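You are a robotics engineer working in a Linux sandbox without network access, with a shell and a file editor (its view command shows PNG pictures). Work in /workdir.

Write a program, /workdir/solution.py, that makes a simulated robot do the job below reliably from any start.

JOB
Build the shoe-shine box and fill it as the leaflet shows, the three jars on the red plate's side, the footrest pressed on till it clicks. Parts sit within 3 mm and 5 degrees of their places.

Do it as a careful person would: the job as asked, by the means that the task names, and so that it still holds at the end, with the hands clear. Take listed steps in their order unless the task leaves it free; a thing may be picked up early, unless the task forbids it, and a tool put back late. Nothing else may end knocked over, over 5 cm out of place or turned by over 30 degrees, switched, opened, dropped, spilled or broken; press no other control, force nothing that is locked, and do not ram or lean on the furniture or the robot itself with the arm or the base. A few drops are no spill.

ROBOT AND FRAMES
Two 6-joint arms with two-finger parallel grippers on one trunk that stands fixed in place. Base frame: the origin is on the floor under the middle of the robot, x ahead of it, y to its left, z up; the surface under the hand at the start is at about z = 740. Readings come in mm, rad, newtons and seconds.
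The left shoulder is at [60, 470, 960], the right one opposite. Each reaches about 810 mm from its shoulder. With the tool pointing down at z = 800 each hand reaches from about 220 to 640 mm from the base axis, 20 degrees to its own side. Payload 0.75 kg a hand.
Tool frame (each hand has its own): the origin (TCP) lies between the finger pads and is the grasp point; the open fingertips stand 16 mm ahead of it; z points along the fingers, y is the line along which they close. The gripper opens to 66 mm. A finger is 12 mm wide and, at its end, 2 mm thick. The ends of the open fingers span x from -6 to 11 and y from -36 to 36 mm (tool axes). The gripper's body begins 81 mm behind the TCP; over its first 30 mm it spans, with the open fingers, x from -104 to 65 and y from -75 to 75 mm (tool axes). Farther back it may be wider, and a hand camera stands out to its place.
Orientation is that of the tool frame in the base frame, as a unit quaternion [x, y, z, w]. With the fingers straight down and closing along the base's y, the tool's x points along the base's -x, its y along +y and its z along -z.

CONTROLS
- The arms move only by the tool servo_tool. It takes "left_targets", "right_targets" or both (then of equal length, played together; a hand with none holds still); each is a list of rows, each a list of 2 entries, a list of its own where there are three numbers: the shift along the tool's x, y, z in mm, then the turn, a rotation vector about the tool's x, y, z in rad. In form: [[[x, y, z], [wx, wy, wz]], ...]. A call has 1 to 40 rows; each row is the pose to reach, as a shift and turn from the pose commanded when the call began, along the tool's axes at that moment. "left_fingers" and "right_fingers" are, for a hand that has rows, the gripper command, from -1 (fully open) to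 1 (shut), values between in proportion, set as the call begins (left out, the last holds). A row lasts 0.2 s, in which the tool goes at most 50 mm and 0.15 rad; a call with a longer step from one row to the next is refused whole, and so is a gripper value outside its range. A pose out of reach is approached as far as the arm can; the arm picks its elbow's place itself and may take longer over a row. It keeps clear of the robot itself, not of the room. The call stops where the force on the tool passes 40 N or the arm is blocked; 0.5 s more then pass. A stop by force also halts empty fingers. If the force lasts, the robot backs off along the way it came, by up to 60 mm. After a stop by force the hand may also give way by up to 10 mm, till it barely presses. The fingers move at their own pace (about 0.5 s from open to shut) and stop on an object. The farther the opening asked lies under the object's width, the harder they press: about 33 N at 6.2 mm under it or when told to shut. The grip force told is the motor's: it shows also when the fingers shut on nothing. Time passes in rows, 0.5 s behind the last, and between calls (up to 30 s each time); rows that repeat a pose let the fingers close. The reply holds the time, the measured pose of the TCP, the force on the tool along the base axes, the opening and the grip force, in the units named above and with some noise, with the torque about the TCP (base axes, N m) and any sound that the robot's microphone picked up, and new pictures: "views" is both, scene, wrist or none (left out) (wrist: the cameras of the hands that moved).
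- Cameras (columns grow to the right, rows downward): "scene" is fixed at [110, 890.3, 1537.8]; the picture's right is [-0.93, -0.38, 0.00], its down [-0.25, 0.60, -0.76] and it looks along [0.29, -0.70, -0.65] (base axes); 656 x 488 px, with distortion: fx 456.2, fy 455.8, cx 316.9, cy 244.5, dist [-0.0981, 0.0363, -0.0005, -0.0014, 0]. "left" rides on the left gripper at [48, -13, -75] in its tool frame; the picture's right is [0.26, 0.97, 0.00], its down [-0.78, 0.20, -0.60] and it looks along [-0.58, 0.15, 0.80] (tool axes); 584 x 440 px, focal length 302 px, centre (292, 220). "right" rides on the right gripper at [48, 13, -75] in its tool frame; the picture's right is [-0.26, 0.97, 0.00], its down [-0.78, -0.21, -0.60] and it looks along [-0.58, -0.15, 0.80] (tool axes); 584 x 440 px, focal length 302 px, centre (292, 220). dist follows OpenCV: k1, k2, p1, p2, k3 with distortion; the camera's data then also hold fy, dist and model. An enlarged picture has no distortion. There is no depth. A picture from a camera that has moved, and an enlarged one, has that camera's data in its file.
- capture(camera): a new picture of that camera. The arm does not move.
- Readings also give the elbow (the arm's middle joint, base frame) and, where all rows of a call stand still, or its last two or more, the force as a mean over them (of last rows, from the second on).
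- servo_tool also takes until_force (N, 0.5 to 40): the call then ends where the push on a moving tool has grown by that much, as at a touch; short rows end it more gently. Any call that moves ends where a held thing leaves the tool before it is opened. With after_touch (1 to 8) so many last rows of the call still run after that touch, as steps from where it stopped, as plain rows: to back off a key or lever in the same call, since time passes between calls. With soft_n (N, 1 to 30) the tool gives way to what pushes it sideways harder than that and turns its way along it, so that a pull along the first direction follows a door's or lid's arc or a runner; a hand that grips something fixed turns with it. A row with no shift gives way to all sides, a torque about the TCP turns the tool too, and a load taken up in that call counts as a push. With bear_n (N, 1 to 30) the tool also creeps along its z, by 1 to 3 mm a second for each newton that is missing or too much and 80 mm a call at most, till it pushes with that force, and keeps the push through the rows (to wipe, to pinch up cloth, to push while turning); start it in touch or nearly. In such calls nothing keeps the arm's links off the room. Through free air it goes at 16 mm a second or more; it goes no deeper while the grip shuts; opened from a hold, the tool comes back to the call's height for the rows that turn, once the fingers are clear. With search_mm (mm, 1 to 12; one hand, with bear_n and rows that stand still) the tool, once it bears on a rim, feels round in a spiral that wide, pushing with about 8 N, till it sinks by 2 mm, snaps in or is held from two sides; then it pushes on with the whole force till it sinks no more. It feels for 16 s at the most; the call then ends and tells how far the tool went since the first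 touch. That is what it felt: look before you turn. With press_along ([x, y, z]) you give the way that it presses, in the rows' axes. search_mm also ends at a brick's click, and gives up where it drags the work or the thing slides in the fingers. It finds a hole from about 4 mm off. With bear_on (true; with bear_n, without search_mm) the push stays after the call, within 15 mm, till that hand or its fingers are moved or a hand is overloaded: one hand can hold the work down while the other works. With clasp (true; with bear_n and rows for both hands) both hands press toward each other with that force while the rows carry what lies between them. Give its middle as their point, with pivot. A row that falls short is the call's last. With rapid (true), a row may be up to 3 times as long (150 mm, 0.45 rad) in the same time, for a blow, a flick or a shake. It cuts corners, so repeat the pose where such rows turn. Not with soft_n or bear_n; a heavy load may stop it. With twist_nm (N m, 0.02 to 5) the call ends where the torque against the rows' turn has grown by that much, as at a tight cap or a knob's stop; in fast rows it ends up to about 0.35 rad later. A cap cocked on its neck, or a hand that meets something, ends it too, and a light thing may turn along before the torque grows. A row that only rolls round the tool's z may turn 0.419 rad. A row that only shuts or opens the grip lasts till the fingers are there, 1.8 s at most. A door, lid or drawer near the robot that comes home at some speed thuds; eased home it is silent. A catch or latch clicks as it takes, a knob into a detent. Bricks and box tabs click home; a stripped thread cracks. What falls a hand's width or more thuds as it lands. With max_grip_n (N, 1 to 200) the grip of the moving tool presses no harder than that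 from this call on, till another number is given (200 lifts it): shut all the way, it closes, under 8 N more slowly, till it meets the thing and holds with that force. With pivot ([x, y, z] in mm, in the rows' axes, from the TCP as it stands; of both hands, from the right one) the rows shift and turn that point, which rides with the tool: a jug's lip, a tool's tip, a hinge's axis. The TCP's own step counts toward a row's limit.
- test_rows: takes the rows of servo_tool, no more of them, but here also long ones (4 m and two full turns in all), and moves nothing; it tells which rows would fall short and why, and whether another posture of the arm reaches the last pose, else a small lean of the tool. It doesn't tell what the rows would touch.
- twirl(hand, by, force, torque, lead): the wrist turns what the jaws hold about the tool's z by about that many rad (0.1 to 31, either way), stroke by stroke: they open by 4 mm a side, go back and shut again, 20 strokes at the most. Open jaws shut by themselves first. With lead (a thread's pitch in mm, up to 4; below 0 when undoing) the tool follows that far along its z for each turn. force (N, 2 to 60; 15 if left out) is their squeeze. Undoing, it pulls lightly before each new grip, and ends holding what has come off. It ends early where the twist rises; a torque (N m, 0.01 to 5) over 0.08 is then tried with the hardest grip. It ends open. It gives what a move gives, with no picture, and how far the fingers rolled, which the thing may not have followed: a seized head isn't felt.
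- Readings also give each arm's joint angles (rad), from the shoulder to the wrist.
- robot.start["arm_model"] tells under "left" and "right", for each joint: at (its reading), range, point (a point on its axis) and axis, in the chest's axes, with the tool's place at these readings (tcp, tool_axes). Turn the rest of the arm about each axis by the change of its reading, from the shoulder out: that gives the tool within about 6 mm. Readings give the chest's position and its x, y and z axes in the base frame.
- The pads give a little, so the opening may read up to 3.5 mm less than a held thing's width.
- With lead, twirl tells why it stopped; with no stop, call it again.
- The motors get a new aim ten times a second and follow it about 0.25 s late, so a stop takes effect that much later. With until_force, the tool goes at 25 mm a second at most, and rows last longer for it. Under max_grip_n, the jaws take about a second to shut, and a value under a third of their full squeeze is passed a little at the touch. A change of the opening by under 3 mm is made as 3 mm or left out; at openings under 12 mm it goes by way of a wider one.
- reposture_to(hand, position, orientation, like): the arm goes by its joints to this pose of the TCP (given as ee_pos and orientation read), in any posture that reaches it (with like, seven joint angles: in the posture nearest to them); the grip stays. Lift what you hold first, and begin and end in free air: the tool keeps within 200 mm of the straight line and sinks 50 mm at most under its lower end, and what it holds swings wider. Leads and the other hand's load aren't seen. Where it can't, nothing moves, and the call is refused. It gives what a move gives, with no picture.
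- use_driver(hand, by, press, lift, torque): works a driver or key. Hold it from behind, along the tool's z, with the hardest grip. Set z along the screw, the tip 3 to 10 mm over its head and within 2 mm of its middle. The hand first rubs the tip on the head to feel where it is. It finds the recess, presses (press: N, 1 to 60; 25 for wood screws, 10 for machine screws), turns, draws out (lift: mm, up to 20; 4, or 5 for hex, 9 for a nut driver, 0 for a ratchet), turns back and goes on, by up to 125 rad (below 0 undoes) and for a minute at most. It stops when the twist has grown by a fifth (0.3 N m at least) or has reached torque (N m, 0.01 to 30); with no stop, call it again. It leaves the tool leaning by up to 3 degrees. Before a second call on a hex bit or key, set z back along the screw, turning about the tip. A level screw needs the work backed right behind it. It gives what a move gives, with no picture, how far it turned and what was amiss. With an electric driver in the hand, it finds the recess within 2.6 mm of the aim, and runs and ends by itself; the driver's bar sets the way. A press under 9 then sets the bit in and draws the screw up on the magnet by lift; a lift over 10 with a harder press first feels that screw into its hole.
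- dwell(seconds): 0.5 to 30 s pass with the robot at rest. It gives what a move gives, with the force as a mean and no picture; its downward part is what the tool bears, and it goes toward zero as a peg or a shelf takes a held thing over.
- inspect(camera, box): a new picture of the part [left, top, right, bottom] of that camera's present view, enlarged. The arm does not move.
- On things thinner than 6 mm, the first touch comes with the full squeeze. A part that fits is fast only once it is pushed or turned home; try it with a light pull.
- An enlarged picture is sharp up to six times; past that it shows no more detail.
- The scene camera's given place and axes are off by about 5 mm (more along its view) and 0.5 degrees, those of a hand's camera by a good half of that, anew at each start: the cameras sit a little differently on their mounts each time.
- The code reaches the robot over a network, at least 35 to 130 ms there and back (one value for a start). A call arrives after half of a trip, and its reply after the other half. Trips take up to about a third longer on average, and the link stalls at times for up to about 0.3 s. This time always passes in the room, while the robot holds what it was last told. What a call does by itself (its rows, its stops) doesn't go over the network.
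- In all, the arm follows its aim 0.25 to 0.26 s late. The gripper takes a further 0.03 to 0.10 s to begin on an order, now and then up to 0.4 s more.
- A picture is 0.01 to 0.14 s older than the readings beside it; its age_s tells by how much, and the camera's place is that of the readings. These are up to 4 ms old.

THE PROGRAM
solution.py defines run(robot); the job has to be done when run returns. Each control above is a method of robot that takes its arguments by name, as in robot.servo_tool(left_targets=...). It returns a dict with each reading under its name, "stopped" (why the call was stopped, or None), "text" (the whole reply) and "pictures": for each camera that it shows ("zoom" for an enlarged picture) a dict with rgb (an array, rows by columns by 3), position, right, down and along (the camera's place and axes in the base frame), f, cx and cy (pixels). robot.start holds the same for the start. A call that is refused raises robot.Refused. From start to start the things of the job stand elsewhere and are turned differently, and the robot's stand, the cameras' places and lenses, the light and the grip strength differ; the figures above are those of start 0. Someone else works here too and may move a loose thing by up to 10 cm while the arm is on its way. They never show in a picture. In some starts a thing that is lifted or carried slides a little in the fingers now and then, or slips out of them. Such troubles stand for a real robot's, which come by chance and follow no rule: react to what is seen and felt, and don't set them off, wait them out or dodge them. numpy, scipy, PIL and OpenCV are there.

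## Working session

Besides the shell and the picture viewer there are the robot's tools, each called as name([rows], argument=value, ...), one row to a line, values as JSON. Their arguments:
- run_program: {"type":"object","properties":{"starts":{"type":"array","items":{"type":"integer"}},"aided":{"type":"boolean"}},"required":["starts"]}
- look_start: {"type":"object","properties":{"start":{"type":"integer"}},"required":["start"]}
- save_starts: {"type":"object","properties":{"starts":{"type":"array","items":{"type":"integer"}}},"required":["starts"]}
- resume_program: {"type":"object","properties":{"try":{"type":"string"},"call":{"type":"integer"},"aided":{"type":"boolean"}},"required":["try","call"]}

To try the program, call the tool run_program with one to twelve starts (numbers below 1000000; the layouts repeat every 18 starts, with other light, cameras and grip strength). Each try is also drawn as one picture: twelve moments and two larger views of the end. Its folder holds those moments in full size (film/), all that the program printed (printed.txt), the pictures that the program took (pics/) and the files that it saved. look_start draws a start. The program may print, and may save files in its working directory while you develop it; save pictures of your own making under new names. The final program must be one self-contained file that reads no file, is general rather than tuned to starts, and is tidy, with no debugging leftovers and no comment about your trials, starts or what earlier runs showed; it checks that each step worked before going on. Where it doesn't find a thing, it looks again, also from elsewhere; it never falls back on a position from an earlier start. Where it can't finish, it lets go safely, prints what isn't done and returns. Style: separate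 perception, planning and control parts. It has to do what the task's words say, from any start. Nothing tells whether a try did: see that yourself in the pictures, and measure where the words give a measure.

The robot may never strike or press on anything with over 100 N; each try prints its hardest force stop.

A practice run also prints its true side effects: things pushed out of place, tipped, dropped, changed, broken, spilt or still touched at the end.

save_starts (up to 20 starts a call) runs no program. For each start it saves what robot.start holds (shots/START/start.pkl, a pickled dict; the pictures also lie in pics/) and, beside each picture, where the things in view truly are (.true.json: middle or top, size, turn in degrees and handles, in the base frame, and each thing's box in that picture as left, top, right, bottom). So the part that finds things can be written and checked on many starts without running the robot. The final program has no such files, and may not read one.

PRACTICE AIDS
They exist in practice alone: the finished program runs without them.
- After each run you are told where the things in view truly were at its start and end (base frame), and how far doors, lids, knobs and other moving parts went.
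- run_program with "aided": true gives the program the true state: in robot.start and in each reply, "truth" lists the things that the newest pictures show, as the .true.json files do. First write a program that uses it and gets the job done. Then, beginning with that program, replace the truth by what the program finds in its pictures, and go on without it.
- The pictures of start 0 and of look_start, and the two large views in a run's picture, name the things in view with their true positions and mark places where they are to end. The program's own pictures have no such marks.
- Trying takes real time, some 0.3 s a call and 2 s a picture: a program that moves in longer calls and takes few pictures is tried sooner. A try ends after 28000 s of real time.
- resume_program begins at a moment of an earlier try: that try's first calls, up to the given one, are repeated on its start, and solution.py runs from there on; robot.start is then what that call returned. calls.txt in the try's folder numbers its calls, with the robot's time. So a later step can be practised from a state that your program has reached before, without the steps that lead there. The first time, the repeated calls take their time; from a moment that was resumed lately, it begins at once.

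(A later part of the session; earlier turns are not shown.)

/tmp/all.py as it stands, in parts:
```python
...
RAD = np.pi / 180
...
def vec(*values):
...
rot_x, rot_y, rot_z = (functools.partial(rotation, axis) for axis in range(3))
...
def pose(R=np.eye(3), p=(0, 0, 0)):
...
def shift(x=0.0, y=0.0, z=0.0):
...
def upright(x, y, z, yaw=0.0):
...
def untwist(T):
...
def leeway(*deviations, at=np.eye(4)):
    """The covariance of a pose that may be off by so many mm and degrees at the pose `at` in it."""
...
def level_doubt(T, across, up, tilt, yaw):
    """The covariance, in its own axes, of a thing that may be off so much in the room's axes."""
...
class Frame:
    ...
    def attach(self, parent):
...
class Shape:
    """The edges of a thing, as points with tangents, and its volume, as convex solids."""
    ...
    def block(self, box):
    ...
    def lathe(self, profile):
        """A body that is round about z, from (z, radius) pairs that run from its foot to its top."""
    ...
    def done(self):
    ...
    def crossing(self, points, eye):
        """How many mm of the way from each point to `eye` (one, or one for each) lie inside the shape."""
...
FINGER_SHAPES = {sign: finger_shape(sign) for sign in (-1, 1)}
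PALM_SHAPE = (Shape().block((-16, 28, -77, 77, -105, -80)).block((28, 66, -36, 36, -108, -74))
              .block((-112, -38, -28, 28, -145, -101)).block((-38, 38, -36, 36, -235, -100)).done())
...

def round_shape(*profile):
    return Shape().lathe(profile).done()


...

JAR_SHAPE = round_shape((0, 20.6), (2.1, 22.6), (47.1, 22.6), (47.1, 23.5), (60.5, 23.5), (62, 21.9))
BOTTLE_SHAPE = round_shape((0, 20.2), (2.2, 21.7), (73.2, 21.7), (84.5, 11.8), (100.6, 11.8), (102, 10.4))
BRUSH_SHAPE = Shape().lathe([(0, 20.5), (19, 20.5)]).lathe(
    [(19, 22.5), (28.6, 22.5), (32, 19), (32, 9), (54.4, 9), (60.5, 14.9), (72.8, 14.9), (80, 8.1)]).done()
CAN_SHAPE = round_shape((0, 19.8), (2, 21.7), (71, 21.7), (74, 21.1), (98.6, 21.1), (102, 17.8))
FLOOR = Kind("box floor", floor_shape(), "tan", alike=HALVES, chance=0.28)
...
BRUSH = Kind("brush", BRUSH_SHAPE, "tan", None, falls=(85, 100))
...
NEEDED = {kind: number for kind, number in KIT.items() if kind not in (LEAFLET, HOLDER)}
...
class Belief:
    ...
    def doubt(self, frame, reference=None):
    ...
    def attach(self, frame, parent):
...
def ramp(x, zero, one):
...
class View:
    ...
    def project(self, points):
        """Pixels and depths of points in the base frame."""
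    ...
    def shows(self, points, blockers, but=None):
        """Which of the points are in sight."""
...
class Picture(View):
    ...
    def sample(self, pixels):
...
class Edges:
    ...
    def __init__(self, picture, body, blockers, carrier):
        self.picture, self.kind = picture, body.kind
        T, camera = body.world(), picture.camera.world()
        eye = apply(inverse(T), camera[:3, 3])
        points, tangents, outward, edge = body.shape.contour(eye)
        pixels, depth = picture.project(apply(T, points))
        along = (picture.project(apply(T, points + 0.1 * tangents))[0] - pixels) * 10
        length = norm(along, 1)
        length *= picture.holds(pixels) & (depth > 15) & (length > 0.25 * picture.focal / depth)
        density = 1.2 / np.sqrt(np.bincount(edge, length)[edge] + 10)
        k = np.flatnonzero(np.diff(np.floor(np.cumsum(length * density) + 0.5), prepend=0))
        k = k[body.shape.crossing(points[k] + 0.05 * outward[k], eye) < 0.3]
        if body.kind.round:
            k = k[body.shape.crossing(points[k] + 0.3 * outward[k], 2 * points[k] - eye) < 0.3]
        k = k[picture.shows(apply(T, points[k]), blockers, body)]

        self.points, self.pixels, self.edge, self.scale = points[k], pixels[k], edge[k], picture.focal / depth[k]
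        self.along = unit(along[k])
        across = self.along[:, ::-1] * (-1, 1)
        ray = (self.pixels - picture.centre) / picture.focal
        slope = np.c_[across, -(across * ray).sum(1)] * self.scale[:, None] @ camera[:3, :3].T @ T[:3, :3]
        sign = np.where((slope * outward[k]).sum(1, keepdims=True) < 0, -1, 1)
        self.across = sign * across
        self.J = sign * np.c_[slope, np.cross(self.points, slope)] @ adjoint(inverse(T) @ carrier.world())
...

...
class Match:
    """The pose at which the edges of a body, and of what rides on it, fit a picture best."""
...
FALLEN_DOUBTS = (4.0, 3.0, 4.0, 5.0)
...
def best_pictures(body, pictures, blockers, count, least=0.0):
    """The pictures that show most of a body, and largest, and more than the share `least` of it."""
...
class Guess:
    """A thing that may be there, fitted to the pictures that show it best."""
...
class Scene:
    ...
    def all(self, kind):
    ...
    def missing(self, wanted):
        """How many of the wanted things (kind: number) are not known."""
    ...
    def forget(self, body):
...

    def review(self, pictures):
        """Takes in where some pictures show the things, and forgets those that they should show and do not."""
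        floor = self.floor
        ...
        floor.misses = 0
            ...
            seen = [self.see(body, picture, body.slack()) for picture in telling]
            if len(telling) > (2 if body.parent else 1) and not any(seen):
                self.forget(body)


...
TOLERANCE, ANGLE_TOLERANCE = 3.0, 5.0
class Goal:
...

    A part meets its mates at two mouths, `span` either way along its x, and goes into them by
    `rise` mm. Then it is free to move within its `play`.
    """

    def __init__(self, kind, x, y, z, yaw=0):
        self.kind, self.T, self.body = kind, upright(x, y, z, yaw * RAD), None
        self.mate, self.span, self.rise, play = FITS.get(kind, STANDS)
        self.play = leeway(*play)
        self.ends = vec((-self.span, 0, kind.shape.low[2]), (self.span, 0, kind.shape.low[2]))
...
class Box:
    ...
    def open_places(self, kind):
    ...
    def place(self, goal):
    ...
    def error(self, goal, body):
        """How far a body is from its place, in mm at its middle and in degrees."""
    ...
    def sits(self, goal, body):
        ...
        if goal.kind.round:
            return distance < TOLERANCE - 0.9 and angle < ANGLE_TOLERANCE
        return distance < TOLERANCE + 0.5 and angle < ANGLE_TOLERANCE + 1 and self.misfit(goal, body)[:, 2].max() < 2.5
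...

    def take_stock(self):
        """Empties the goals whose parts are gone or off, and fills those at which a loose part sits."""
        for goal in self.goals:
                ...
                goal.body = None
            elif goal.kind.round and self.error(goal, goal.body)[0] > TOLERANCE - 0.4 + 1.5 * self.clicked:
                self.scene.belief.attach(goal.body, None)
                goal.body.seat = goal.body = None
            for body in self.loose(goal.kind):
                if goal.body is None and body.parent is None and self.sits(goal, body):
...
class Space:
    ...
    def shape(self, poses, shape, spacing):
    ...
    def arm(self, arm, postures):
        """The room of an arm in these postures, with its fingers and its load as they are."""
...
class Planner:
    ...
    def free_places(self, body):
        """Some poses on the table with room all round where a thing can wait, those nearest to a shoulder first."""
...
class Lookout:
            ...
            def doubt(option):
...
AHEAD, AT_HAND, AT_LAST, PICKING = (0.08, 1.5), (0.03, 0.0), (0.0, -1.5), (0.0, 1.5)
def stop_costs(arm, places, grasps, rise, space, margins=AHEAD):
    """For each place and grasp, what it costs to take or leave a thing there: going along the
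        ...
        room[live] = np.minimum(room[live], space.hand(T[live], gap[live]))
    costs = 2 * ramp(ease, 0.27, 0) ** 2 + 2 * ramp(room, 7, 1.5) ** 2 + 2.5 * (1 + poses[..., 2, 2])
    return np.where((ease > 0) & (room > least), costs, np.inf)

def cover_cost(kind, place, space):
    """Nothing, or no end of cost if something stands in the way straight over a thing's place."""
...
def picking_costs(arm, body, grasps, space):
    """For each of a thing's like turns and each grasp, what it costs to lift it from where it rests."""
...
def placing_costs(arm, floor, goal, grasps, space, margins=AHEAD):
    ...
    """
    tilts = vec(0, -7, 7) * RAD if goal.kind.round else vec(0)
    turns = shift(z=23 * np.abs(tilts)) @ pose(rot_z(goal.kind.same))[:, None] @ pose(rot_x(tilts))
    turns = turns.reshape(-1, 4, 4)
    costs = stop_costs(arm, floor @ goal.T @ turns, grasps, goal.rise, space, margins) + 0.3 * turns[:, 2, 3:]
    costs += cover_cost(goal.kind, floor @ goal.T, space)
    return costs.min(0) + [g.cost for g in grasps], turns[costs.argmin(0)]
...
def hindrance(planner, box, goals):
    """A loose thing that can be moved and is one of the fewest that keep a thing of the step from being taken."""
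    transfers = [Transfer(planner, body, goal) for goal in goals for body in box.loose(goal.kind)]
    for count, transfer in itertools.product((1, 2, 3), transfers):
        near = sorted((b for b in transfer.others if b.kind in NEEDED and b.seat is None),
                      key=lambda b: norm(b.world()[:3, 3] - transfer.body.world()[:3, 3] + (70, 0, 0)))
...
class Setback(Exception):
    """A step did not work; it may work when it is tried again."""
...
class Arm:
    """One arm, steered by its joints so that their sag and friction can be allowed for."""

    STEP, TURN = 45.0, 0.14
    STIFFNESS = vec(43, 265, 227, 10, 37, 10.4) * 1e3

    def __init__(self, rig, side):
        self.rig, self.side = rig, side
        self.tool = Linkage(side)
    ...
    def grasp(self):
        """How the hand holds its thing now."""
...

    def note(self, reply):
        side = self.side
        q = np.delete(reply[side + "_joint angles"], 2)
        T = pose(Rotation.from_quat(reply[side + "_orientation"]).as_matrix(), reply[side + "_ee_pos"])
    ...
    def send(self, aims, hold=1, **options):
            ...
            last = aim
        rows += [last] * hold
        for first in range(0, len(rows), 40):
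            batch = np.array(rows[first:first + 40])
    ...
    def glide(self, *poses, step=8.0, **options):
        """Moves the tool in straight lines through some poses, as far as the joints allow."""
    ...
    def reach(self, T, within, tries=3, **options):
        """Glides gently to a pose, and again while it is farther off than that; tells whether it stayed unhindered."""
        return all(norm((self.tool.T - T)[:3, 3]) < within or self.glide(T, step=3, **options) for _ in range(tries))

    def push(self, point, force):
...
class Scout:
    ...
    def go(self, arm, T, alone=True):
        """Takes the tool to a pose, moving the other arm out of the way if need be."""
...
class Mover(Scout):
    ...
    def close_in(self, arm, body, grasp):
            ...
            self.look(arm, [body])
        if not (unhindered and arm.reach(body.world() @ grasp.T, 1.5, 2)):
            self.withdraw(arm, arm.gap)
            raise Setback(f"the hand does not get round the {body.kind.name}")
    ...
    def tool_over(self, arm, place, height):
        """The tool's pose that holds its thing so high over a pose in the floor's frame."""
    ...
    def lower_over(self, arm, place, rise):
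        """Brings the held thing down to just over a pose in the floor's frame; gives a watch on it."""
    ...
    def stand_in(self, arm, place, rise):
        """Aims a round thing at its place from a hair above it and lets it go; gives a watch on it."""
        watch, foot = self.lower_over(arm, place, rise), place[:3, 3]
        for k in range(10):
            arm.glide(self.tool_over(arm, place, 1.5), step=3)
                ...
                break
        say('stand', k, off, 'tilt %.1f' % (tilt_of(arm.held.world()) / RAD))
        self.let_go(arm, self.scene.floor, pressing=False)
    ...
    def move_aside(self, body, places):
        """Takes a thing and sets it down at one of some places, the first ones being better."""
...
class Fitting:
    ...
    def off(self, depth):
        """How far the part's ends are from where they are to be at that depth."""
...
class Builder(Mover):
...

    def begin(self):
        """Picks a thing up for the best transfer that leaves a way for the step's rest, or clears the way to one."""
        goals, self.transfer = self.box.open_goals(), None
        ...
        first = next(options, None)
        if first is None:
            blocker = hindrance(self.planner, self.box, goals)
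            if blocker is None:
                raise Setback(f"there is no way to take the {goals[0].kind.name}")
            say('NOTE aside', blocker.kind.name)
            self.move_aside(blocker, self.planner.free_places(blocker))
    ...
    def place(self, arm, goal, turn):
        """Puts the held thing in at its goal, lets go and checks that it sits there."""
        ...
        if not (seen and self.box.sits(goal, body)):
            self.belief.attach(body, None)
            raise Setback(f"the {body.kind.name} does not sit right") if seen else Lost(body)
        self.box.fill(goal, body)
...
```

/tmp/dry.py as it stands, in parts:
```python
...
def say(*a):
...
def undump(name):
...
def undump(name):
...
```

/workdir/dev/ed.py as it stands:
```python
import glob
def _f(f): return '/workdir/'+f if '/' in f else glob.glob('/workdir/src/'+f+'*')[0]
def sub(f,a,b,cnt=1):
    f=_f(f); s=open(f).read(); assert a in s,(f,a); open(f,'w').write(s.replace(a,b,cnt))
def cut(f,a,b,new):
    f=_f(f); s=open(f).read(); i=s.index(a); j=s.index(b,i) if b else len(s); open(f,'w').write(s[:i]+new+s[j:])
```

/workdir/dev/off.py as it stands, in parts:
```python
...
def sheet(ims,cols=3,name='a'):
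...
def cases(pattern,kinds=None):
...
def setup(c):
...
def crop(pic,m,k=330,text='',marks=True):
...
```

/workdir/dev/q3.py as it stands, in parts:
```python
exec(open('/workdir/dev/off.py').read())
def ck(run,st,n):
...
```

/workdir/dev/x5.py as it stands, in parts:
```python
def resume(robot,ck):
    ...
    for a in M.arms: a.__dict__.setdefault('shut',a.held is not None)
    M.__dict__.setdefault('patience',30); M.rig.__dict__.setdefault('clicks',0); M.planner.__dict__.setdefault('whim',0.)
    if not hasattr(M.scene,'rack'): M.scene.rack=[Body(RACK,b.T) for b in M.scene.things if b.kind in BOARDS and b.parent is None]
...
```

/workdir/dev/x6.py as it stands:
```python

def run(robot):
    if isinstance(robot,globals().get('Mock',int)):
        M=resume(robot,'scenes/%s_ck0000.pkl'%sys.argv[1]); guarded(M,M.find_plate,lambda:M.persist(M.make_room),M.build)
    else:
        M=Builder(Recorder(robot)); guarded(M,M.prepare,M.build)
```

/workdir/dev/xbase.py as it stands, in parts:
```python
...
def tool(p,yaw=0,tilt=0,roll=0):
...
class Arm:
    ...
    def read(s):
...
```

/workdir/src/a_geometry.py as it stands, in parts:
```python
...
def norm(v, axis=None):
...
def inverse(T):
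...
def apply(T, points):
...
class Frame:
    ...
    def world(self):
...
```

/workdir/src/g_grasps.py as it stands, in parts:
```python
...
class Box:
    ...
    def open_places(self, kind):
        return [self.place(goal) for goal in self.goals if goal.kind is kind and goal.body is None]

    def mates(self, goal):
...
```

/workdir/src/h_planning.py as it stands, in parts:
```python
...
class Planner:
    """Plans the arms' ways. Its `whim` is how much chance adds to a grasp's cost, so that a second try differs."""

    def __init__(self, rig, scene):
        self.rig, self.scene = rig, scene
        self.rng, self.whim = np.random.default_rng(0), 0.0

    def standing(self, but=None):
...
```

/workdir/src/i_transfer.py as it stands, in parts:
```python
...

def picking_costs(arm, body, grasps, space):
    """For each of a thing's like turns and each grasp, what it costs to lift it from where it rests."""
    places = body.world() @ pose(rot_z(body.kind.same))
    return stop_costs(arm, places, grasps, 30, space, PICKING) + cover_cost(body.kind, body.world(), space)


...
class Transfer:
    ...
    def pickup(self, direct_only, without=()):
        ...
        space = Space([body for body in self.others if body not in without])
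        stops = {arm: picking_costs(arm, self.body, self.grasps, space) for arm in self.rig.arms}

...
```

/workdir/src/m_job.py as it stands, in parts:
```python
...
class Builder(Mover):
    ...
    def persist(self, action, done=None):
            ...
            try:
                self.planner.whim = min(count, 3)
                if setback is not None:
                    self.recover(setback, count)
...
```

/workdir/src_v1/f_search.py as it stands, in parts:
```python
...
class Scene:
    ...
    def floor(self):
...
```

```bash
cd /workdir; grep -n "def contour" -A42 src/a_geometry.py; grep -n "def done" -A22 src/a_geometry.py; cat > dev/q4.py <<'E'
exec(open('/workdir/dev/off.py').read())
# unrolled side views of round things in zooms: colour against height
ims=[]; seen={}
for c in cases('030_*',['jar','bottle','can']):
    if not c['zoom'] or not c['held'] or seen.get(c['kind'],0)>=4: continue
    pic,b,things=setup(c); m=Match(b,pic,c['doubt'],things)
    if m.support<0.6: continue
    T=m.T; eye=apply(inverse(T),pic.camera.world()[:3,3]); a0=np.arctan2(eye[1],eye[0]); el=np.arctan2(eye[2]-10,norm(eye[:2]))
    if el>1.0: continue
    a,z=np.meshgrid(a0+np.linspace(-1.1,1.1,100),np.arange(60,-6,-.25)); r=22.6 if 'jar' in c['kind'] else 21.7
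    P=apply(T,np.c_[r*np.cos(a.ravel()),r*np.sin(a.ravel()),z.ravel()])
    if pic.shows(P[::50],things,b).mean()<.6: continue
    im=pic.sample(pic.project(P)[0].reshape(*a.shape,2)); im=(255*(im/255).clip(0,1)**.6).astype(np.uint8)[:,:,::-1].copy()
    for zz in range(0,60,10): im[int((60-zz)*4),:6]=(0,255,255)
    cv2.putText(im,c['id'],(8,12),0,.4,(255,255,255)); ims.append(im); seen[c['kind']]=seen.get(c['kind'],0)+1
print(seen); sheet([cv2.resize(i,None,fx=1.3,fy=1.5) for i in ims],10)
E
python3 dev/q4.py
```

```text
286:    def contour(self, eye):
287-        """Edge points, tangents, outward directions and edge numbers as seen from `eye`."""
288-        parts = [(self.points, self.tangents, self.outward, self.edge)]
289-        if self.profile is not None:
290-            for n, (z, r, a, along, outward) in enumerate(self._silhouette(eye)):
291-                radial = np.c_[np.cos(a), np.sin(a), 0 * a]
292-                axes = np.stack([np.broadcast_to(UP, radial.shape), radial, np.cross(UP, radial)], 2)
293-                points = np.outer(z, UP) + r[:, None] * radial
294-                parts.append((points, axes @ along, axes @ outward, np.full(len(z), 1000 + n)))
295-        return [np.concatenate(column) for column in zip(*parts)]
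296-
297-    def _silhouette(self, eye):
298-        """Runs of the round body's outline: heights, radii and angles, then the tangent and the
299-        outward direction, each as (up, out, round)."""
300-        away, bearing = np.hypot(eye[0], eye[1]) + 1e-6, np.arctan2(eye[1], eye[0])
301-        steps = np.diff(self.profile, axis=0)
302-        normals = unit(steps[:, ::-1] * (-1, 1))
303-        level = (normals * self.profile[:-1]).sum(1) - normals[:, 0] * eye[2]
304-        limits = np.arccos(np.clip(level / (normals[:, 1] * away + 1e-9), -1, 1))
305-        for k, side in itertools.product(range(len(steps)), (-1, 1)):
306-            if 0 < limits[k] < np.pi and norm(steps[k]) > 3:
307-                along = unit(steps[k])
308-                z, r = (self.profile[k] + np.outer(np.arange(0.7, norm(steps[k]) - 0.5), along)).T
309-                yield z, r, np.full(len(z), bearing + side * limits[k]), np.r_[along, 0], np.r_[normals[k], 0]
310-            if k and steps[k - 1] @ normals[k] > 0:
311-                z, r = self.profile[k]
312-                low, high = sorted(limits[k - 1:k + 1])
313-                a = bearing + side * np.arange(low + 0.5 / r, high, 1 / r)
314-                yield np.full(len(a), z), np.full(len(a), r), a, UP, np.r_[unit(normals[k - 1] + normals[k]), 0]
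315-
316-    def _spans(self, points, eye):
317-        """Where, as shares of the way from each point to `eye`, that way enters and leaves each solid."""
318-        a = points @ self.planes[:, :3].T + self.planes[:, 3]
319-        b = eye @ self.planes[:, :3].T + self.planes[:, 3]
320-        slope = np.where(np.abs(a - b) < 1e-9, 1e-9, a - b)
321-        t = a / slope
322-        enter = np.maximum.reduceat(np.where(slope > 0, t, 0), self.first_plane, axis=1).clip(0, None)
323-        leave = np.minimum.reduceat(np.where(slope < 0, t, 1), self.first_plane, axis=1).clip(None, 1)
324-        return enter, leave
325-
326-    def crossing(self, points, eye):
327-        """How many mm of the way from each point to `eye` (one, or one for each) lie inside the shape."""
328-        enter, leave = self._spans(points, eye)
259:    def done(self):
260-        corners = np.vstack(self.corners)
261-        self.low, self.high = corners.min(0), corners.max(0)
262-        self.middle = (self.low + self.high) / 2
263-        self.radius = norm(self.high - self.low) / 2
264-        self.planes = np.vstack(self.solids)
265-        self.first_plane = np.cumsum([0] + [len(s) for s in self.solids[:-1]])
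266-        return self
267-
268-    def skin(self, spacing):
269-        """Points all over the surface, about `spacing` apart."""
270-        points = [np.vstack(self.corners)]
271-        for corners in self.corners:
272-            for a, b, c in corners[ConvexHull(corners).simplices]:
273-                n = int(2 * max(norm(a - b), norm(b - c), norm(a - c)) / spacing) + 1
274-                i, j = np.triu_indices(n + 1)
275-                points.append(a + np.outer(i / n, b - a) + np.outer(1 - j / n, c - a))
276-        points = np.vstack(points)
277-        points = points[self.distance(points) > -0.01]
278-        return points[np.unique((points / spacing).round(), axis=0, return_index=True)[1]]
279-
280-    @functools.cached_property
281-    def spots(self):
{'brown jar': 2, 'black jar': 4, 'white jar': 4, 'bottle': 4, 'can': 4}
```

View /workdir/dev/v/a.png

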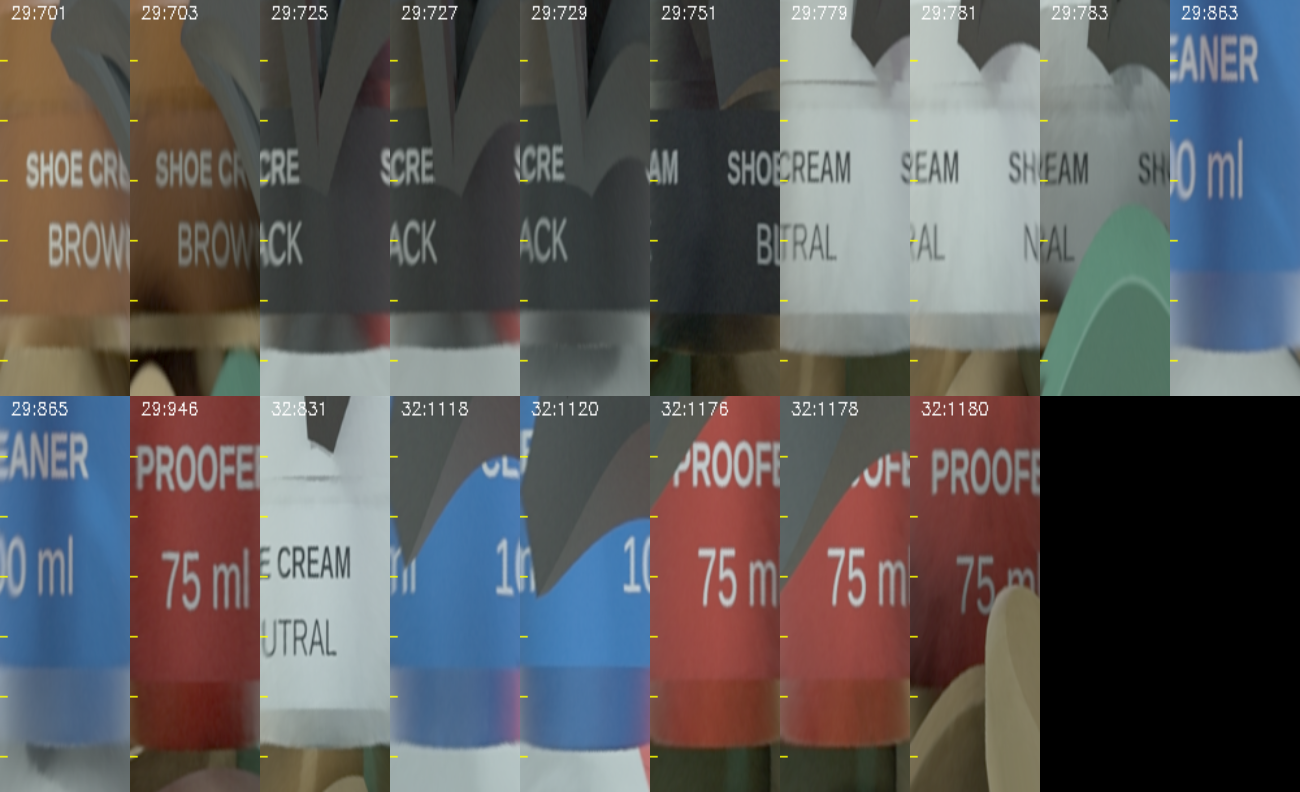

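```bash
cd /workdir; cat > dev/q5.py <<'E'
exec(open('/workdir/dev/off.py').read())
out={}
for c in cases('030_*',['jar','bottle','can']):
    pic,b,things=setup(c); m=Match(b,pic,c['doubt'],things)
    if m.count<12: continue
    ring=[e.edge<1000 for e in m.edges][0] if m.edges else np.zeros(0,bool)
    d=untwist(inverse(b.world())@m.T)
    out.setdefault((c['kind'],c['held']),[]).append((m.support,m.count,m.fits[:len(ring)][ring].mean() if ring.sum()>4 else np.nan,m.good))
    if c['id'] in('40:844','40:846','40:848'):
        o=Match(b,pic,c['doubt']+c['slack'],things); print(c['id'],'%.2f %d -> %.2f %d'%(m.support,m.count,o.support,o.count),untwist(inverse(b.world())@o.T)[:3])
for k,v in sorted(out.items()):
    v=np.array(v,float); print(k,len(v),'support',np.quantile(v[:,0],[.1,.5]),'count',np.median(v[:,1]),'ring',np.nanquantile(v[:,2],[.1,.5,.9]) if np.isfinite(v[:,2]).any() else '', 'good %.2f'%v[:,3].mean())
E
python3 dev/q5.py > /tmp/before.txt &
sleep 8; cat > /tmp/e.py <<'E'
exec(open('/workdir/dev/ed.py').read())
sub('c_','''def round_shape(*profile):
    return Shape().lathe(profile).done()
''','''def container_shape(label, *profile):
    """A round container whose label begins at that height."""
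    return Shape().lathe(profile).ring(label, profile[1][1], facing=-1).done()
''')
sub('c_','JAR_SHAPE = round_shape(','JAR_SHAPE = container_shape(7.8, ')
sub('c_','BOTTLE_SHAPE = round_shape(','BOTTLE_SHAPE = container_shape(15.0, ')
sub('c_','CAN_SHAPE = round_shape(','CAN_SHAPE = container_shape(12.7, ')
sub('e_','''        if body.kind.round:
            k = k[body.shape.crossing(points[k] + 0.3 * outward[k], 2 * points[k] - eye) < 0.3]
''','''        if body.kind.round:
            beyond = body.shape.crossing(points[k] + 0.3 * outward[k], 2 * points[k] - eye)
            k = k[(beyond < 0.3) | (k < len(body.shape.points))]
''')
E
python3 /tmp/e.py; python3 dev/q5.py > /tmp/after.txt; wait; cat /tmp/before.txt; echo; cat /tmp/after.txt
```

```text
40:844 0.34 41 -> 0.57 40 [ 0.25 -0.18  7.24]
40:846 0.48 38 -> 0.50 39 [-2.32 -0.88  0.46]
40:848 0.40 31 -> 0.39 34 [-0.18 -0.34 -3.79]
('black jar', False) 15 support [0.61 0.76] count 56.0 ring  good 1.00
('black jar', True) 20 support [0.53 0.71] count 69.0 ring  good 0.95
('bottle', False) 18 support [0.67 0.83] count 51.0 ring  good 1.00
('bottle', True) 25 support [0.58 0.71] count 61.0 ring  good 1.00
('brown jar', False) 17 support [0.39 0.7 ] count 55.0 ring  good 1.00
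('brown jar', True) 20 support [0.39 0.57] count 52.5 ring  good 0.95
('can', False) 20 support [0.54 0.67] count 66.5 ring  good 1.00
('can', True) 25 support [0.6  0.65] count 75.0 ring  good 1.00
('white jar', False) 12 support [0.79 0.84] count 58.0 ring  good 1.00
('white jar', True) 15 support [0.77 0.84] count 78.0 ring  good 1.00

40:844 0.46 55 -> 0.47 55 [ 0.26 -0.36  1.44]
40:846 0.37 50 -> 0.53 55 [ 0.4  -0.05 -6.73]
40:848 0.38 34 -> 0.43 33 [-0.23 -0.37  1.44]
('black jar', False) 15 support [0.63 0.77] count 64.0 ring [0.79 0.91 0.95] good 1.00
('black jar', True) 20 support [0.51 0.72] count 80.0 ring [0.53 0.82 0.95] good 0.95
('bottle', False) 18 support [0.66 0.77] count 58.0 ring [0.28 0.62 0.9 ] good 1.00
('bottle', True) 25 support [0.59 0.68] count 69.0 ring [0.28 0.78 0.89] good 1.00
('brown jar', False) 17 support [0.41 0.66] count 61.0 ring [0.55 0.76 0.8 ] good 1.00
('brown jar', True) 20 support [0.39 0.59] count 62.0 ring [0.32 0.72 0.79] good 1.00
('can', False) 20 support [0.53 0.69] count 74.5 ring [0.41 0.85 0.94] good 1.00
('can', True) 25 support [0.58 0.64] count 83.0 ring [0.37 0.77 0.9 ] good 1.00
('white jar', False) 12 support [0.77 0.81] count 66.0 ring [0.43 0.47 0.68] good 1.00
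('white jar', True) 15 support [0.75 0.83] count 85.0 ring [0.51 0.8  0.94] good 1.00
```

```bash
cd /workdir; cat > /tmp/e.py <<'E'
exec(open('/workdir/dev/ed.py').read())
sub('b_','block((-16, 28, -77, 77, -105, -80))','block((-16, 28, -77, 77, -105, -76))')
sub('i_','''    tilts = vec(0, -7, 7) * RAD if goal.kind.round else vec(0)
''','''    tilts = vec(0, -3.5, 3.5, -7, 7) * RAD if goal.kind.round else vec(0)
''')
sub('i_','''space, margins) + 0.3 * turns[:, 2, 3:]
''','''space, margins) + 0.3 * turns[:, 2, 3:] ** 2
''')
sub('i_','''    costs = 2 * ramp(ease, 0.27, 0) ** 2 + 2 * ramp(room, 7, 1.5) ** 2 + 2.5 * (1 + poses[..., 2, 2])
''','''    costs = 2 * ramp(ease, 0.27, 0) ** 2 + 2 * ramp(ease, 0.05, 0) + 2 * ramp(room, 7, 1.5) ** 2
    costs += 2.5 * (1 + poses[..., 2, 2])
''')
sub('j_','''        rows += [last] * hold
''','''        rows += [last] * (hold + 2 * (last[2] < self.STRETCHED))
''')
sub('j_','''    """One arm, steered by its joints so that their sag and friction can be allowed for."""

    STEP, TURN = 45.0, 0.14
''','''    """One arm, steered by its joints so that their sag and friction can be allowed for.

    With its elbow at less than STRETCHED rad, it takes longer to come to rest.
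    """

    STEP, TURN, STRETCHED = 45.0, 0.14, 0.65
''')
sub('j_','''        return all(norm((self.tool.T - T)[:3, 3]) < within or self.glide(T, step=3, **options) for _ in range(tries))
''','''        return all(self.off(T) < within or self.glide(T, step=3, **options) for _ in range(tries))
''')
sub('j_','''    def note(self, reply):
        side = self.side
''','''    def off(self, T):
        """How far the tool is from the place of a pose."""
        return norm((self.tool.T - T)[:3, 3])

    def note(self, reply):
        side = self.side
''')
sub('k_','''        if not (unhindered and arm.reach(body.world() @ grasp.T, 1.5, 2)):
''','''        goal = body.world() @ grasp.T
        if not (unhindered and arm.reach(goal, 1.5, 2) and arm.reach(goal, 3.0) and arm.off(goal) < 6):
''')
cut('k_','''        watch, foot = self.lower_over(arm, place, rise), place[:3, 3]
''','''        say('stand', k, off''','''        watch, height, heights = self.lower_over(arm, place, rise), 1.5, []
        for k in range(12):
            arm.glide(self.tool_over(arm, place, height), step=3)
            off = apply(inverse(self.scene.floor.world()), arm.held.world()[:3, 3]) - place[:3, 3]
            if norm(off[:2]) < 0.55 + 0.06 * k and off[2] < height + 1.3:
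                break
            heights.append(off[2])
            if k > 1 and min(heights[-3:]) > height + 1.3:
                height = min(heights[-3:]) + 1.2
''')
sub('k_','''        """Aims a round thing at its place from a hair above it and lets it go; gives a watch on it."""
''','''        """Aims a round thing at its place from a hair above it, or above what holds it up, and lets it go.

        Gives a watch on it.
        """
''')
sub('f_','''            if len(telling) > (2 if body.parent else 1) and not any(seen):
                self.forget(body)
''','''            if len(telling) > 1 and not any(seen) and self.absent(body, telling):
                self.forget(body)
''')
sub('f_','''    def review(self, pictures):
''','''    def absent(self, body, pictures):
        """Whether some pictures together should show a body well, but fit it hardly better than by chance."""
        matches = [Match(body, p, self.belief.doubt(body, p.camera), self.things) for p in pictures]
        count = sum(match.count for match in matches)
        return count > 50 and sum(match.support * match.count for match in matches) < (body.kind.chance + 0.08) * count

    def review(self, pictures):
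''')
sub('g_','''        self.kind, self.T, self.body = kind, upright(x, y, z, yaw * RAD), None
''','''        self.kind, self.T, self.body = kind, upright(x, y, z, yaw * RAD), None
        self.limit = TOLERANCE - 0.9
''')
sub('g_','''    `rise` mm. Then it is free to move within its `play`.
''','''    `rise` mm. Then it is free to move within its `play`. A round thing has to stand within `limit` mm.
''')
sub('g_','return distance < TOLERANCE - 0.9 and','return distance < goal.limit and')
sub('g_','''            elif goal.kind.round and self.error(goal, goal.body)[0] > TOLERANCE - 0.4 + 1.5 * self.clicked:
                self.scene.belief.attach(goal.body, None)
                goal.body.seat = goal.body = None
''','''            elif goal.kind.round and self.error(goal, goal.body)[0] > goal.limit + 0.5 + 1.5 * self.clicked:
                self.release(goal.body)
''')
sub('g_','''    def take_stock(self):
''','''    def release(self, body):
        """Notes that a body sits at no goal."""
        self.scene.belief.attach(body, None)
        for goal in self.goals:
            if goal.body is body:
                goal.body = body.seat = None

    def make_do(self, goals):
        """Gives some goals the job's whole tolerance; tells whether that has filled one."""
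        for goal in goals:
            goal.limit = TOLERANCE
        self.take_stock()
        return any(goal.body for goal in goals)

    def take_stock(self):
''')
cut('m_','''        if first is None:
''','''        sound = ''','''        if first is None:
            if not self.box.make_do(goals):
                self.clear_way(goals)
            return
''')
sub('m_','''    def begin(self):
''','''    def clear_way(self, goals):
        """Moves a thing aside that keeps the hands from one that is wanted for some goals."""
        blocker = hindrance(self.planner, self.box, goals)
        if blocker is None:
            raise Setback(f"there is no way to take the {goals[0].kind.name}")
        say('NOTE aside', blocker.kind.name)
        self.box.release(blocker)
        self.move_aside(blocker, self.planner.free_places(blocker))

    def begin(self):
''')
sub('m_','''            self.belief.attach(body, None)
            raise Setback(f"the {body.kind.name} does not sit right")''','''            self.box.release(body)
            raise Setback(f"the {body.kind.name} does not sit right")''')
sub('i_','b.kind in NEEDED and b.seat is None),','b.kind in NEEDED and (b.seat is None or b.kind.round)),')
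sub('i_','''    """A loose thing that can be moved and''','''    """A thing that can be moved and''')
E
python3 /tmp/e.py; ls runs/030_start32/search*; cat > dev/q6.py <<'E'
exec(open('/workdir/dev/off.py').read())
class R: n=0
REC=R()
for f in sys.argv[1:]:
    M,pics=undump(f); S=M.scene; print(f,len(pics),{k.name:n for k,n in S.missing(NEEDED).items()})
    out=[]
    for b in S.things:
        if b.kind in NEEDED and b.parent is S.floor:
            t=best_pictures(b,pics,S.things,4,0.3); ms=[Match(b,p,S.belief.doubt(b,p.camera),S.things) for p in t]; c=sum(m.count for m in ms)
            out.append('%s %d/%.2f'%(b.kind.name[:5],c,sum(m.support*m.count for m in ms)/max(c,1)))
    print(' ',', '.join(out))
    for kind in S.missing(NEEDED):
        for T in M.box.open_places(kind)+[M.box.place(g) for g in M.box.goals if g.kind is kind and g.body is not None and g.body not in S.things]:
            g=Guess(S.belief,kind,T,level_doubt(T,*FALLEN_DOUBTS),pics,S.things); print('  hint',kind.name,'%.2f %.2f %.2f'%(g.score,g.support,g.fill),len(g.pictures),untwist(inverse(T)@g.body.T))
E
python3 dev/q6.py runs/030_start32/search{9,10}*.pkl runs/030_start40/search11*.pkl runs/030_start29/search{9,10}*.pkl; grep -n searched runs/030_start32/say.txt | cut -c1-150
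```

```text
runs/030_start32/search1039.pkl
runs/030_start32/search1057.pkl
runs/030_start32/search1103.pkl
runs/030_start32/search1207.pkl
runs/030_start32/search1227.pkl
runs/030_start32/search1273.pkl
runs/030_start32/search1292.pkl
runs/030_start32/search993.pkl
runs/030_start32/search993.pkl 8 {'brush': 1}
  long  346/0.68, long  317/0.71, short 0/0.00, short 10/0.43, handl 586/0.85, divid 199/0.88, divid 230/0.87, rail 223/0.78, rail 253/0.85, brown 133/0.62, black 142/0.47, corne 0/0.00, corne 24/0.71, corne 0/0.00, corne 34/0.64, white 127/0.84
  hint brush 0.24 0.25 0.97 4 [ 0.29  0.05  0.44 -0.05  0.03 -0.  ]
runs/030_start32/search1039.pkl 30 {'short panel': 1, 'brush': 1}
  long  346/0.68, long  317/0.75, short 17/0.40, handl 602/0.82, divid 200/0.88, divid 227/0.86, rail 285/0.80, rail 299/0.88, brown 150/0.63, black 148/0.63, corne 131/0.57, corne 87/0.65, corne 75/0.42, corne 78/0.72, white 140/0.84
  hint short panel 0.33 0.38 0.72 4 [0. 0. 0. 0. 0. 0.]
  hint brush 0.23 0.23 0.96 4 [ 2.44 -2.05 -0.9  -0.05  0.04 -0.  ]
runs/030_start32/search1057.pkl 8 {'short panel': 1, 'brush': 1}
  long  283/0.69, long  275/0.73, short 12/0.33, handl 642/0.78, divid 208/0.91, divid 204/0.79, rail 286/0.82, rail 242/0.84, brown 164/0.75, black 117/0.60, corne 32/0.58, corne 0/0.00, corne 24/0.35, corne 22/0.45, white 163/0.78
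  hint short panel 0.41 0.48 0.69 2 [ 0.   -0.16 -0.04  0.   -0.    0.  ]
  hint brush 0.26 0.27 0.96 4 [ 8.95 -1.76  4.75  0.02  0.02 -0.  ]
runs/030_start40/search1120.pkl 8 {}
  long  326/0.69, long  314/0.70, short 0/0.00, short 0/0.00, handl 531/0.81, divid 231/0.87, divid 217/0.88, rail 196/0.83, rail 221/0.81, bottl 120/0.72, can 147/0.69, brush 128/0.79, brown 180/0.66, black 169/0.57, corne 0/0.00, corne 0/0.00, corne 29/0.38, corne 0/0.00, white 134/0.75
runs/030_start40/search1178.pkl 8 {}
  long  258/0.72, long  258/0.72, short 0/0.00, short 0/0.00, handl 202/0.66, divid 139/0.81, divid 146/0.89, footr 849/0.67, rail 240/0.85, rail 156/0.79, bottl 121/0.69, can 131/0.73, brush 112/0.81, brown 139/0.71, black 42/0.48, corne 0/0.00, corne 0/0.00, corne 0/0.00, corne 0/0.00, white 144/0.77
runs/030_start29/search977.pkl 8 {}
  long  302/0.69, long  266/0.65, short 16/0.83, short 0/0.00, handl 590/0.83, divid 199/0.79, divid 181/0.82, rail 179/0.82, rail 280/0.81, bottl 88/0.69, can 169/0.76, brush 89/0.80, brown 173/0.65, black 154/0.50, corne 34/0.64, corne 22/0.75, corne 0/0.00, white 143/0.76, corne 38/0.35
runs/030_start29/search1060.pkl 8 {}
  long  335/0.77, long  235/0.64, short 7/0.91, short 0/0.00, handl 217/0.57, divid 114/0.84, divid 147/0.78, footr 805/0.66, rail 166/0.84, rail 273/0.78, bottl 76/0.52, can 153/0.70, brush 65/0.82, brown 156/0.66, black 102/0.61, corne 38/0.70, corne 37/0.64, corne 30/0.71, white 145/0.78, corne 35/0.58
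215:[1039] searched {'short panel': 1, 'brush': 1} [('white jar', array([457.26, -40.32, 760.24,  -0.  ,  -0.  ,  -1.48]))]
217:[1103] searched {} [('brush', array([521.93,  32.17, 760.72,  -0.  ,  -0.  ,  -1.48]))]
233:[1207] searched {} [('brush', array([521.87,  32.12, 760.76,  -0.01,  -0.  ,  -1.48]))]
237:[1273] searched {} [('brush', array([521.85,  32.19, 760.81,  -0.  ,  -0.  ,  -1.48]))]
241:[1292] searched {} [('brush', array([521.88,  32.25, 760.85,  -0.  ,  -0.  ,  -1.48]))]
```

```bash
cd /workdir; cat > /tmp/e.py <<'E'
exec(open('/workdir/dev/ed.py').read())
sub('f_','''        count = sum(match.count for match in matches)
        return count > 50 and sum(match.support * match.count for match in matches) < (body.kind.chance + 0.08) * count
''','''        count, fitting = sum(m.count for m in matches), sum(m.support * m.count for m in matches)
        return count > (90 if body.parent else 50) and fitting < (body.kind.chance + 0.06) * count
''')
E
python3 /tmp/e.py; cat > dev/q7.py <<'E'
exec(open('/workdir/dev/off.py').read())
class R: n=0
REC=R()
M,_=undump('runs/030_start32/search1207.pkl'); b=M.scene.all(BRUSH)[0]; g=[g for g in M.box.goals if g.kind is BRUSH][0]
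rel=inverse(M.box.place(g))@b.world(); print(rel[:3,3])
M,pics=undump('runs/030_start32/search993.pkl'); S=M.scene; g=[g for g in M.box.goals if g.kind is BRUSH][0]; T=M.box.place(g)
ims=[]
for TT in (T,T@pose(p=rel[:3,3])):
    G=Guess(S.belief,BRUSH,TT,level_doubt(TT,*FALLEN_DOUBTS),pics,S.things); print(G.score,(inverse(T)@G.body.T)[:3,3])
    for p in G.pictures:
        m=Match(G.body,p,S.belief.doubt(S.floor,p.camera)*0+leeway(.5,.5,.5,.1,.1,.1),S.things); ims.append(crop(p,m,300,'%.2f'%m.support))
sheet(ims,4)
E
python3 dev/q7.py
```

```text
[15.28 -6.31  0.53]
0.24250863450778434 [0.29 0.05 0.44]
0.8200528739683952 [15.63 -6.53  1.46]
```

View /workdir/dev/v/a.png

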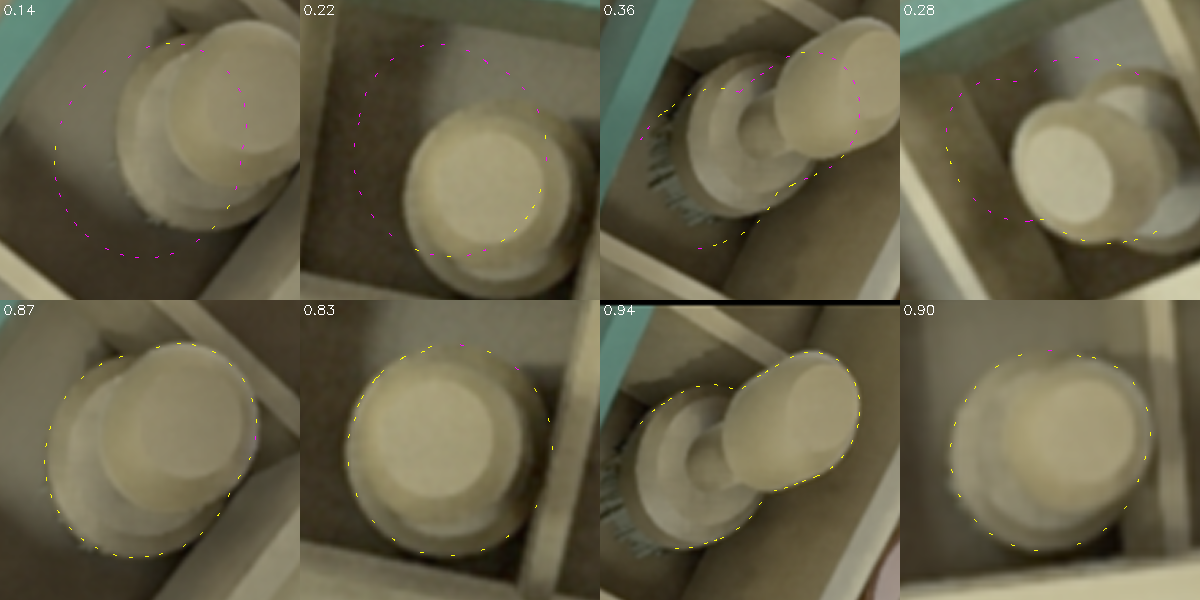

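```bash
cd /workdir; cat > /tmp/e.py <<'E'
exec(open('/workdir/dev/ed.py').read())
sub('g_','''        return [self.place(goal) for goal in self.goals if goal.kind is kind and goal.body is None]
''','''        """The poses in the box at which a missing thing of some kind may well be."""
        empty = [goal for goal in self.goals if goal.body is None]
        if kind.round:
            return [self.place(goal) @ shift(x, y) for goal in empty if goal.kind.round
                    for x, y in ((0, 0), (-10, -7), (-10, 7), (10, -7), (10, 7))]
        return [self.place(goal) for goal in empty if goal.kind is kind]
''')
sub('i_','''def picking_costs(arm, body, grasps, space):
    """For each of a thing's like turns and each grasp, what it costs to lift it from where it rests."""
    places = body.world() @ pose(rot_z(body.kind.same))
    return stop_costs(arm, places, grasps, 30, space, PICKING) + cover_cost(body.kind, body.world(), space)
''','''def picking_costs(arm, body, grasps, space, daring=0.0):
    """For each of a thing's like turns and each grasp, what it costs to lift it from where it rests."""
    places, margins = body.world() @ pose(rot_z(body.kind.same)), vec(*PICKING) - (0, daring)
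    return stop_costs(arm, places, grasps, 30, space, margins) + cover_cost(body.kind, body.world(), space)
''')
sub('i_','picking_costs(arm, self.body, self.grasps, space) for arm','picking_costs(arm, self.body, self.grasps, space, self.planner.daring) for arm')
sub('h_','''    """Plans the arms' ways. Its `whim` is how much chance adds to a grasp's cost, so that a second try differs."""
''','''    """Plans the arms' ways.

    Its `whim` is how much chance adds to a grasp's cost, so that a second try differs, and its
    `daring` by how many mm it lets the hand come nearer to other things than it would like.
    """
''')
sub('h_','self.rng, self.whim = np.random.default_rng(0), 0.0','self.rng, self.whim, self.daring = np.random.default_rng(0), 0.0, 0.0')
sub('m_','''                self.planner.whim = min(count, 3)
''','''                self.planner.whim, self.planner.daring = min(count, 3), min(0.7 * count, 2.5)
''')
E
python3 /tmp/e.py; sed -i "s/M.planner.__dict__.setdefault('whim',0.)/M.planner.__dict__.setdefault('whim',0.); M.planner.__dict__.setdefault('daring',0.)/" dev/x5.py; dev/build.sh dev/rec.py dev/x5.py dev/x6.py; cat dev/dryall.sh dev/dry.sh; tail -30 /tmp/mock_13/say.txt | cut -c1-170; ls runs/scenes
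```

```text
#!/bin/bash
cd /workdir; echo "$@" | tr ' ' '\n' | xargs -P2 -I{} sh -c 'dev/dry.sh {} > /tmp/out_{} 2>&1'; for l in "$@"; do python3 dev/sum.py /tmp/mock_$l/say.txt; done
#!/bin/bash
# dry.sh [args]: runs solution.py against the kinematic mock
cd /workdir; cat ${SOL:-solution.py} dev/mock.py > /tmp/dry$$.py; OMP_NUM_THREADS=1 OPENBLAS_NUM_THREADS=1 python3 /tmp/dry$$.py "$@"; mv /tmp/dry$$.py /tmp/dry.py
[168]    hover 0 [-0.1 -0.1 -0.  -0.1 -0.1 -0. ] aside [0. 0. 0. 0.] lean [0. 0. 0. 0.]
[169]    at [-0.1 -0.1  5.5 -0.1 -0.1  5.5]
[170] corner post [-0.1 -0.1  5.5 -0.1 -0.1  5.5] [0. 0. 0.] hand [ 17.9  -0.   24.3 166.3  -0.  -68.9]
[173]    at [ 0.1  0.  -0.   0.1  0.  -0. ]
[174] corner post [ 0.1  0.  -0.   0.1  0.  -0. ] [0. 0. 0.] hand [ 17.9  -0.   24.3 166.3  -0.  -68.9]
[178] left True 0.1 mm 0.0 deg
[178] CHECKPOINT corner post[ 0. -0. -0. -0.  0. -0.] cpu 75 t=240
[178] pick long panel left [-92.     0.    33.     0.     3.01   0.  ]
[190] place
[200]    hover 0 [0. 0. 0. 0. 0. 0.] aside [-2.  0. -2.  0.] lean [ 0. -0. -0. -0.]
[201]    at [-2.   0.  50.2 -2.2  0.  41.8]
[202] long panel [-2.   0.  50.2 -2.2  0.  41.8] [0. 0. 0.] hand [ -86.9    0.    44.7   -0.  -172.5   -0. ]
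[203]    hover 0 [ 0.  -0.  -0.   0.  -0.  -0.1] aside [1.4 0.  1.4 0. ] lean [ 0. -0. -0. -0.]
[204]    at [ 1.5 -0.  41.8  1.3 -0.1 33.4]
[205] long panel [ 1.5 -0.  41.8  1.3 -0.1 33.4] [0. 0. 0.] hand [ -86.9    0.    44.7   -0.  -172.5   -0. ]
[206]    at [ 0.  -0.  25.7  0.  -0.  25.7]
[207] long panel [ 0.  -0.  25.7  0.  -0.  25.7] [0. 0. 0.] hand [ -86.9    0.    44.7   -0.  -172.5   -0. ]
[208]    at [-0.   0.1 13.6 -0.   0.1 13.6]
[209] long panel [-0.   0.1 13.6 -0.   0.1 13.6] [0. 0. 0.] hand [ -86.9    0.    44.7   -0.  -172.5   -0. ]
[210]    at [ 0.  -0.   1.6  0.  -0.   1.6]
[211] long panel [ 0.  -0.   1.6  0.  -0.   1.6] [0. 0. 0.] hand [ -86.9    0.    44.7   -0.  -172.5   -0. ]
[214]    at [-0. -0. -0. -0. -0. -0.]
[215] long panel [-0. -0. -0. -0. -0. -0.] [0. 0. 0.] hand [ -86.9    0.    44.7   -0.  -172.5   -0. ]
[219] left True 0.1 mm 0.0 deg
[219] CHECKPOINT long panel[-0. -0.  0.  0. -0.  0.] cpu 91 t=288
[219] pick long panel left [-106.      0.     33.      0.      3.01    0.  ]
[230] stage
[244] pick long panel left [ 0.    0.   33.   -0.   -2.62 -0.  ]
[253] SETBACK the long panel is not where it was
[253] CHECKPOINT CRASH RuntimeError('the long panel is not where it was') t=338
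0_ck0000.pkl
10_ck0000.pkl
11_ck0000.pkl
12_ck0000.pkl
13_ck0000.pkl
14_ck0000.pkl
15_ck0000.pkl
16_ck0000.pkl
17_ck0000.pkl
1_ck0000.pkl
2_ck0000.pkl
3_ck0000.pkl
4_ck0000.pkl
5_ck0000.pkl
6_ck0000.pkl
7_ck0000.pkl
8_ck0000.pkl
9_ck0000.pkl
```

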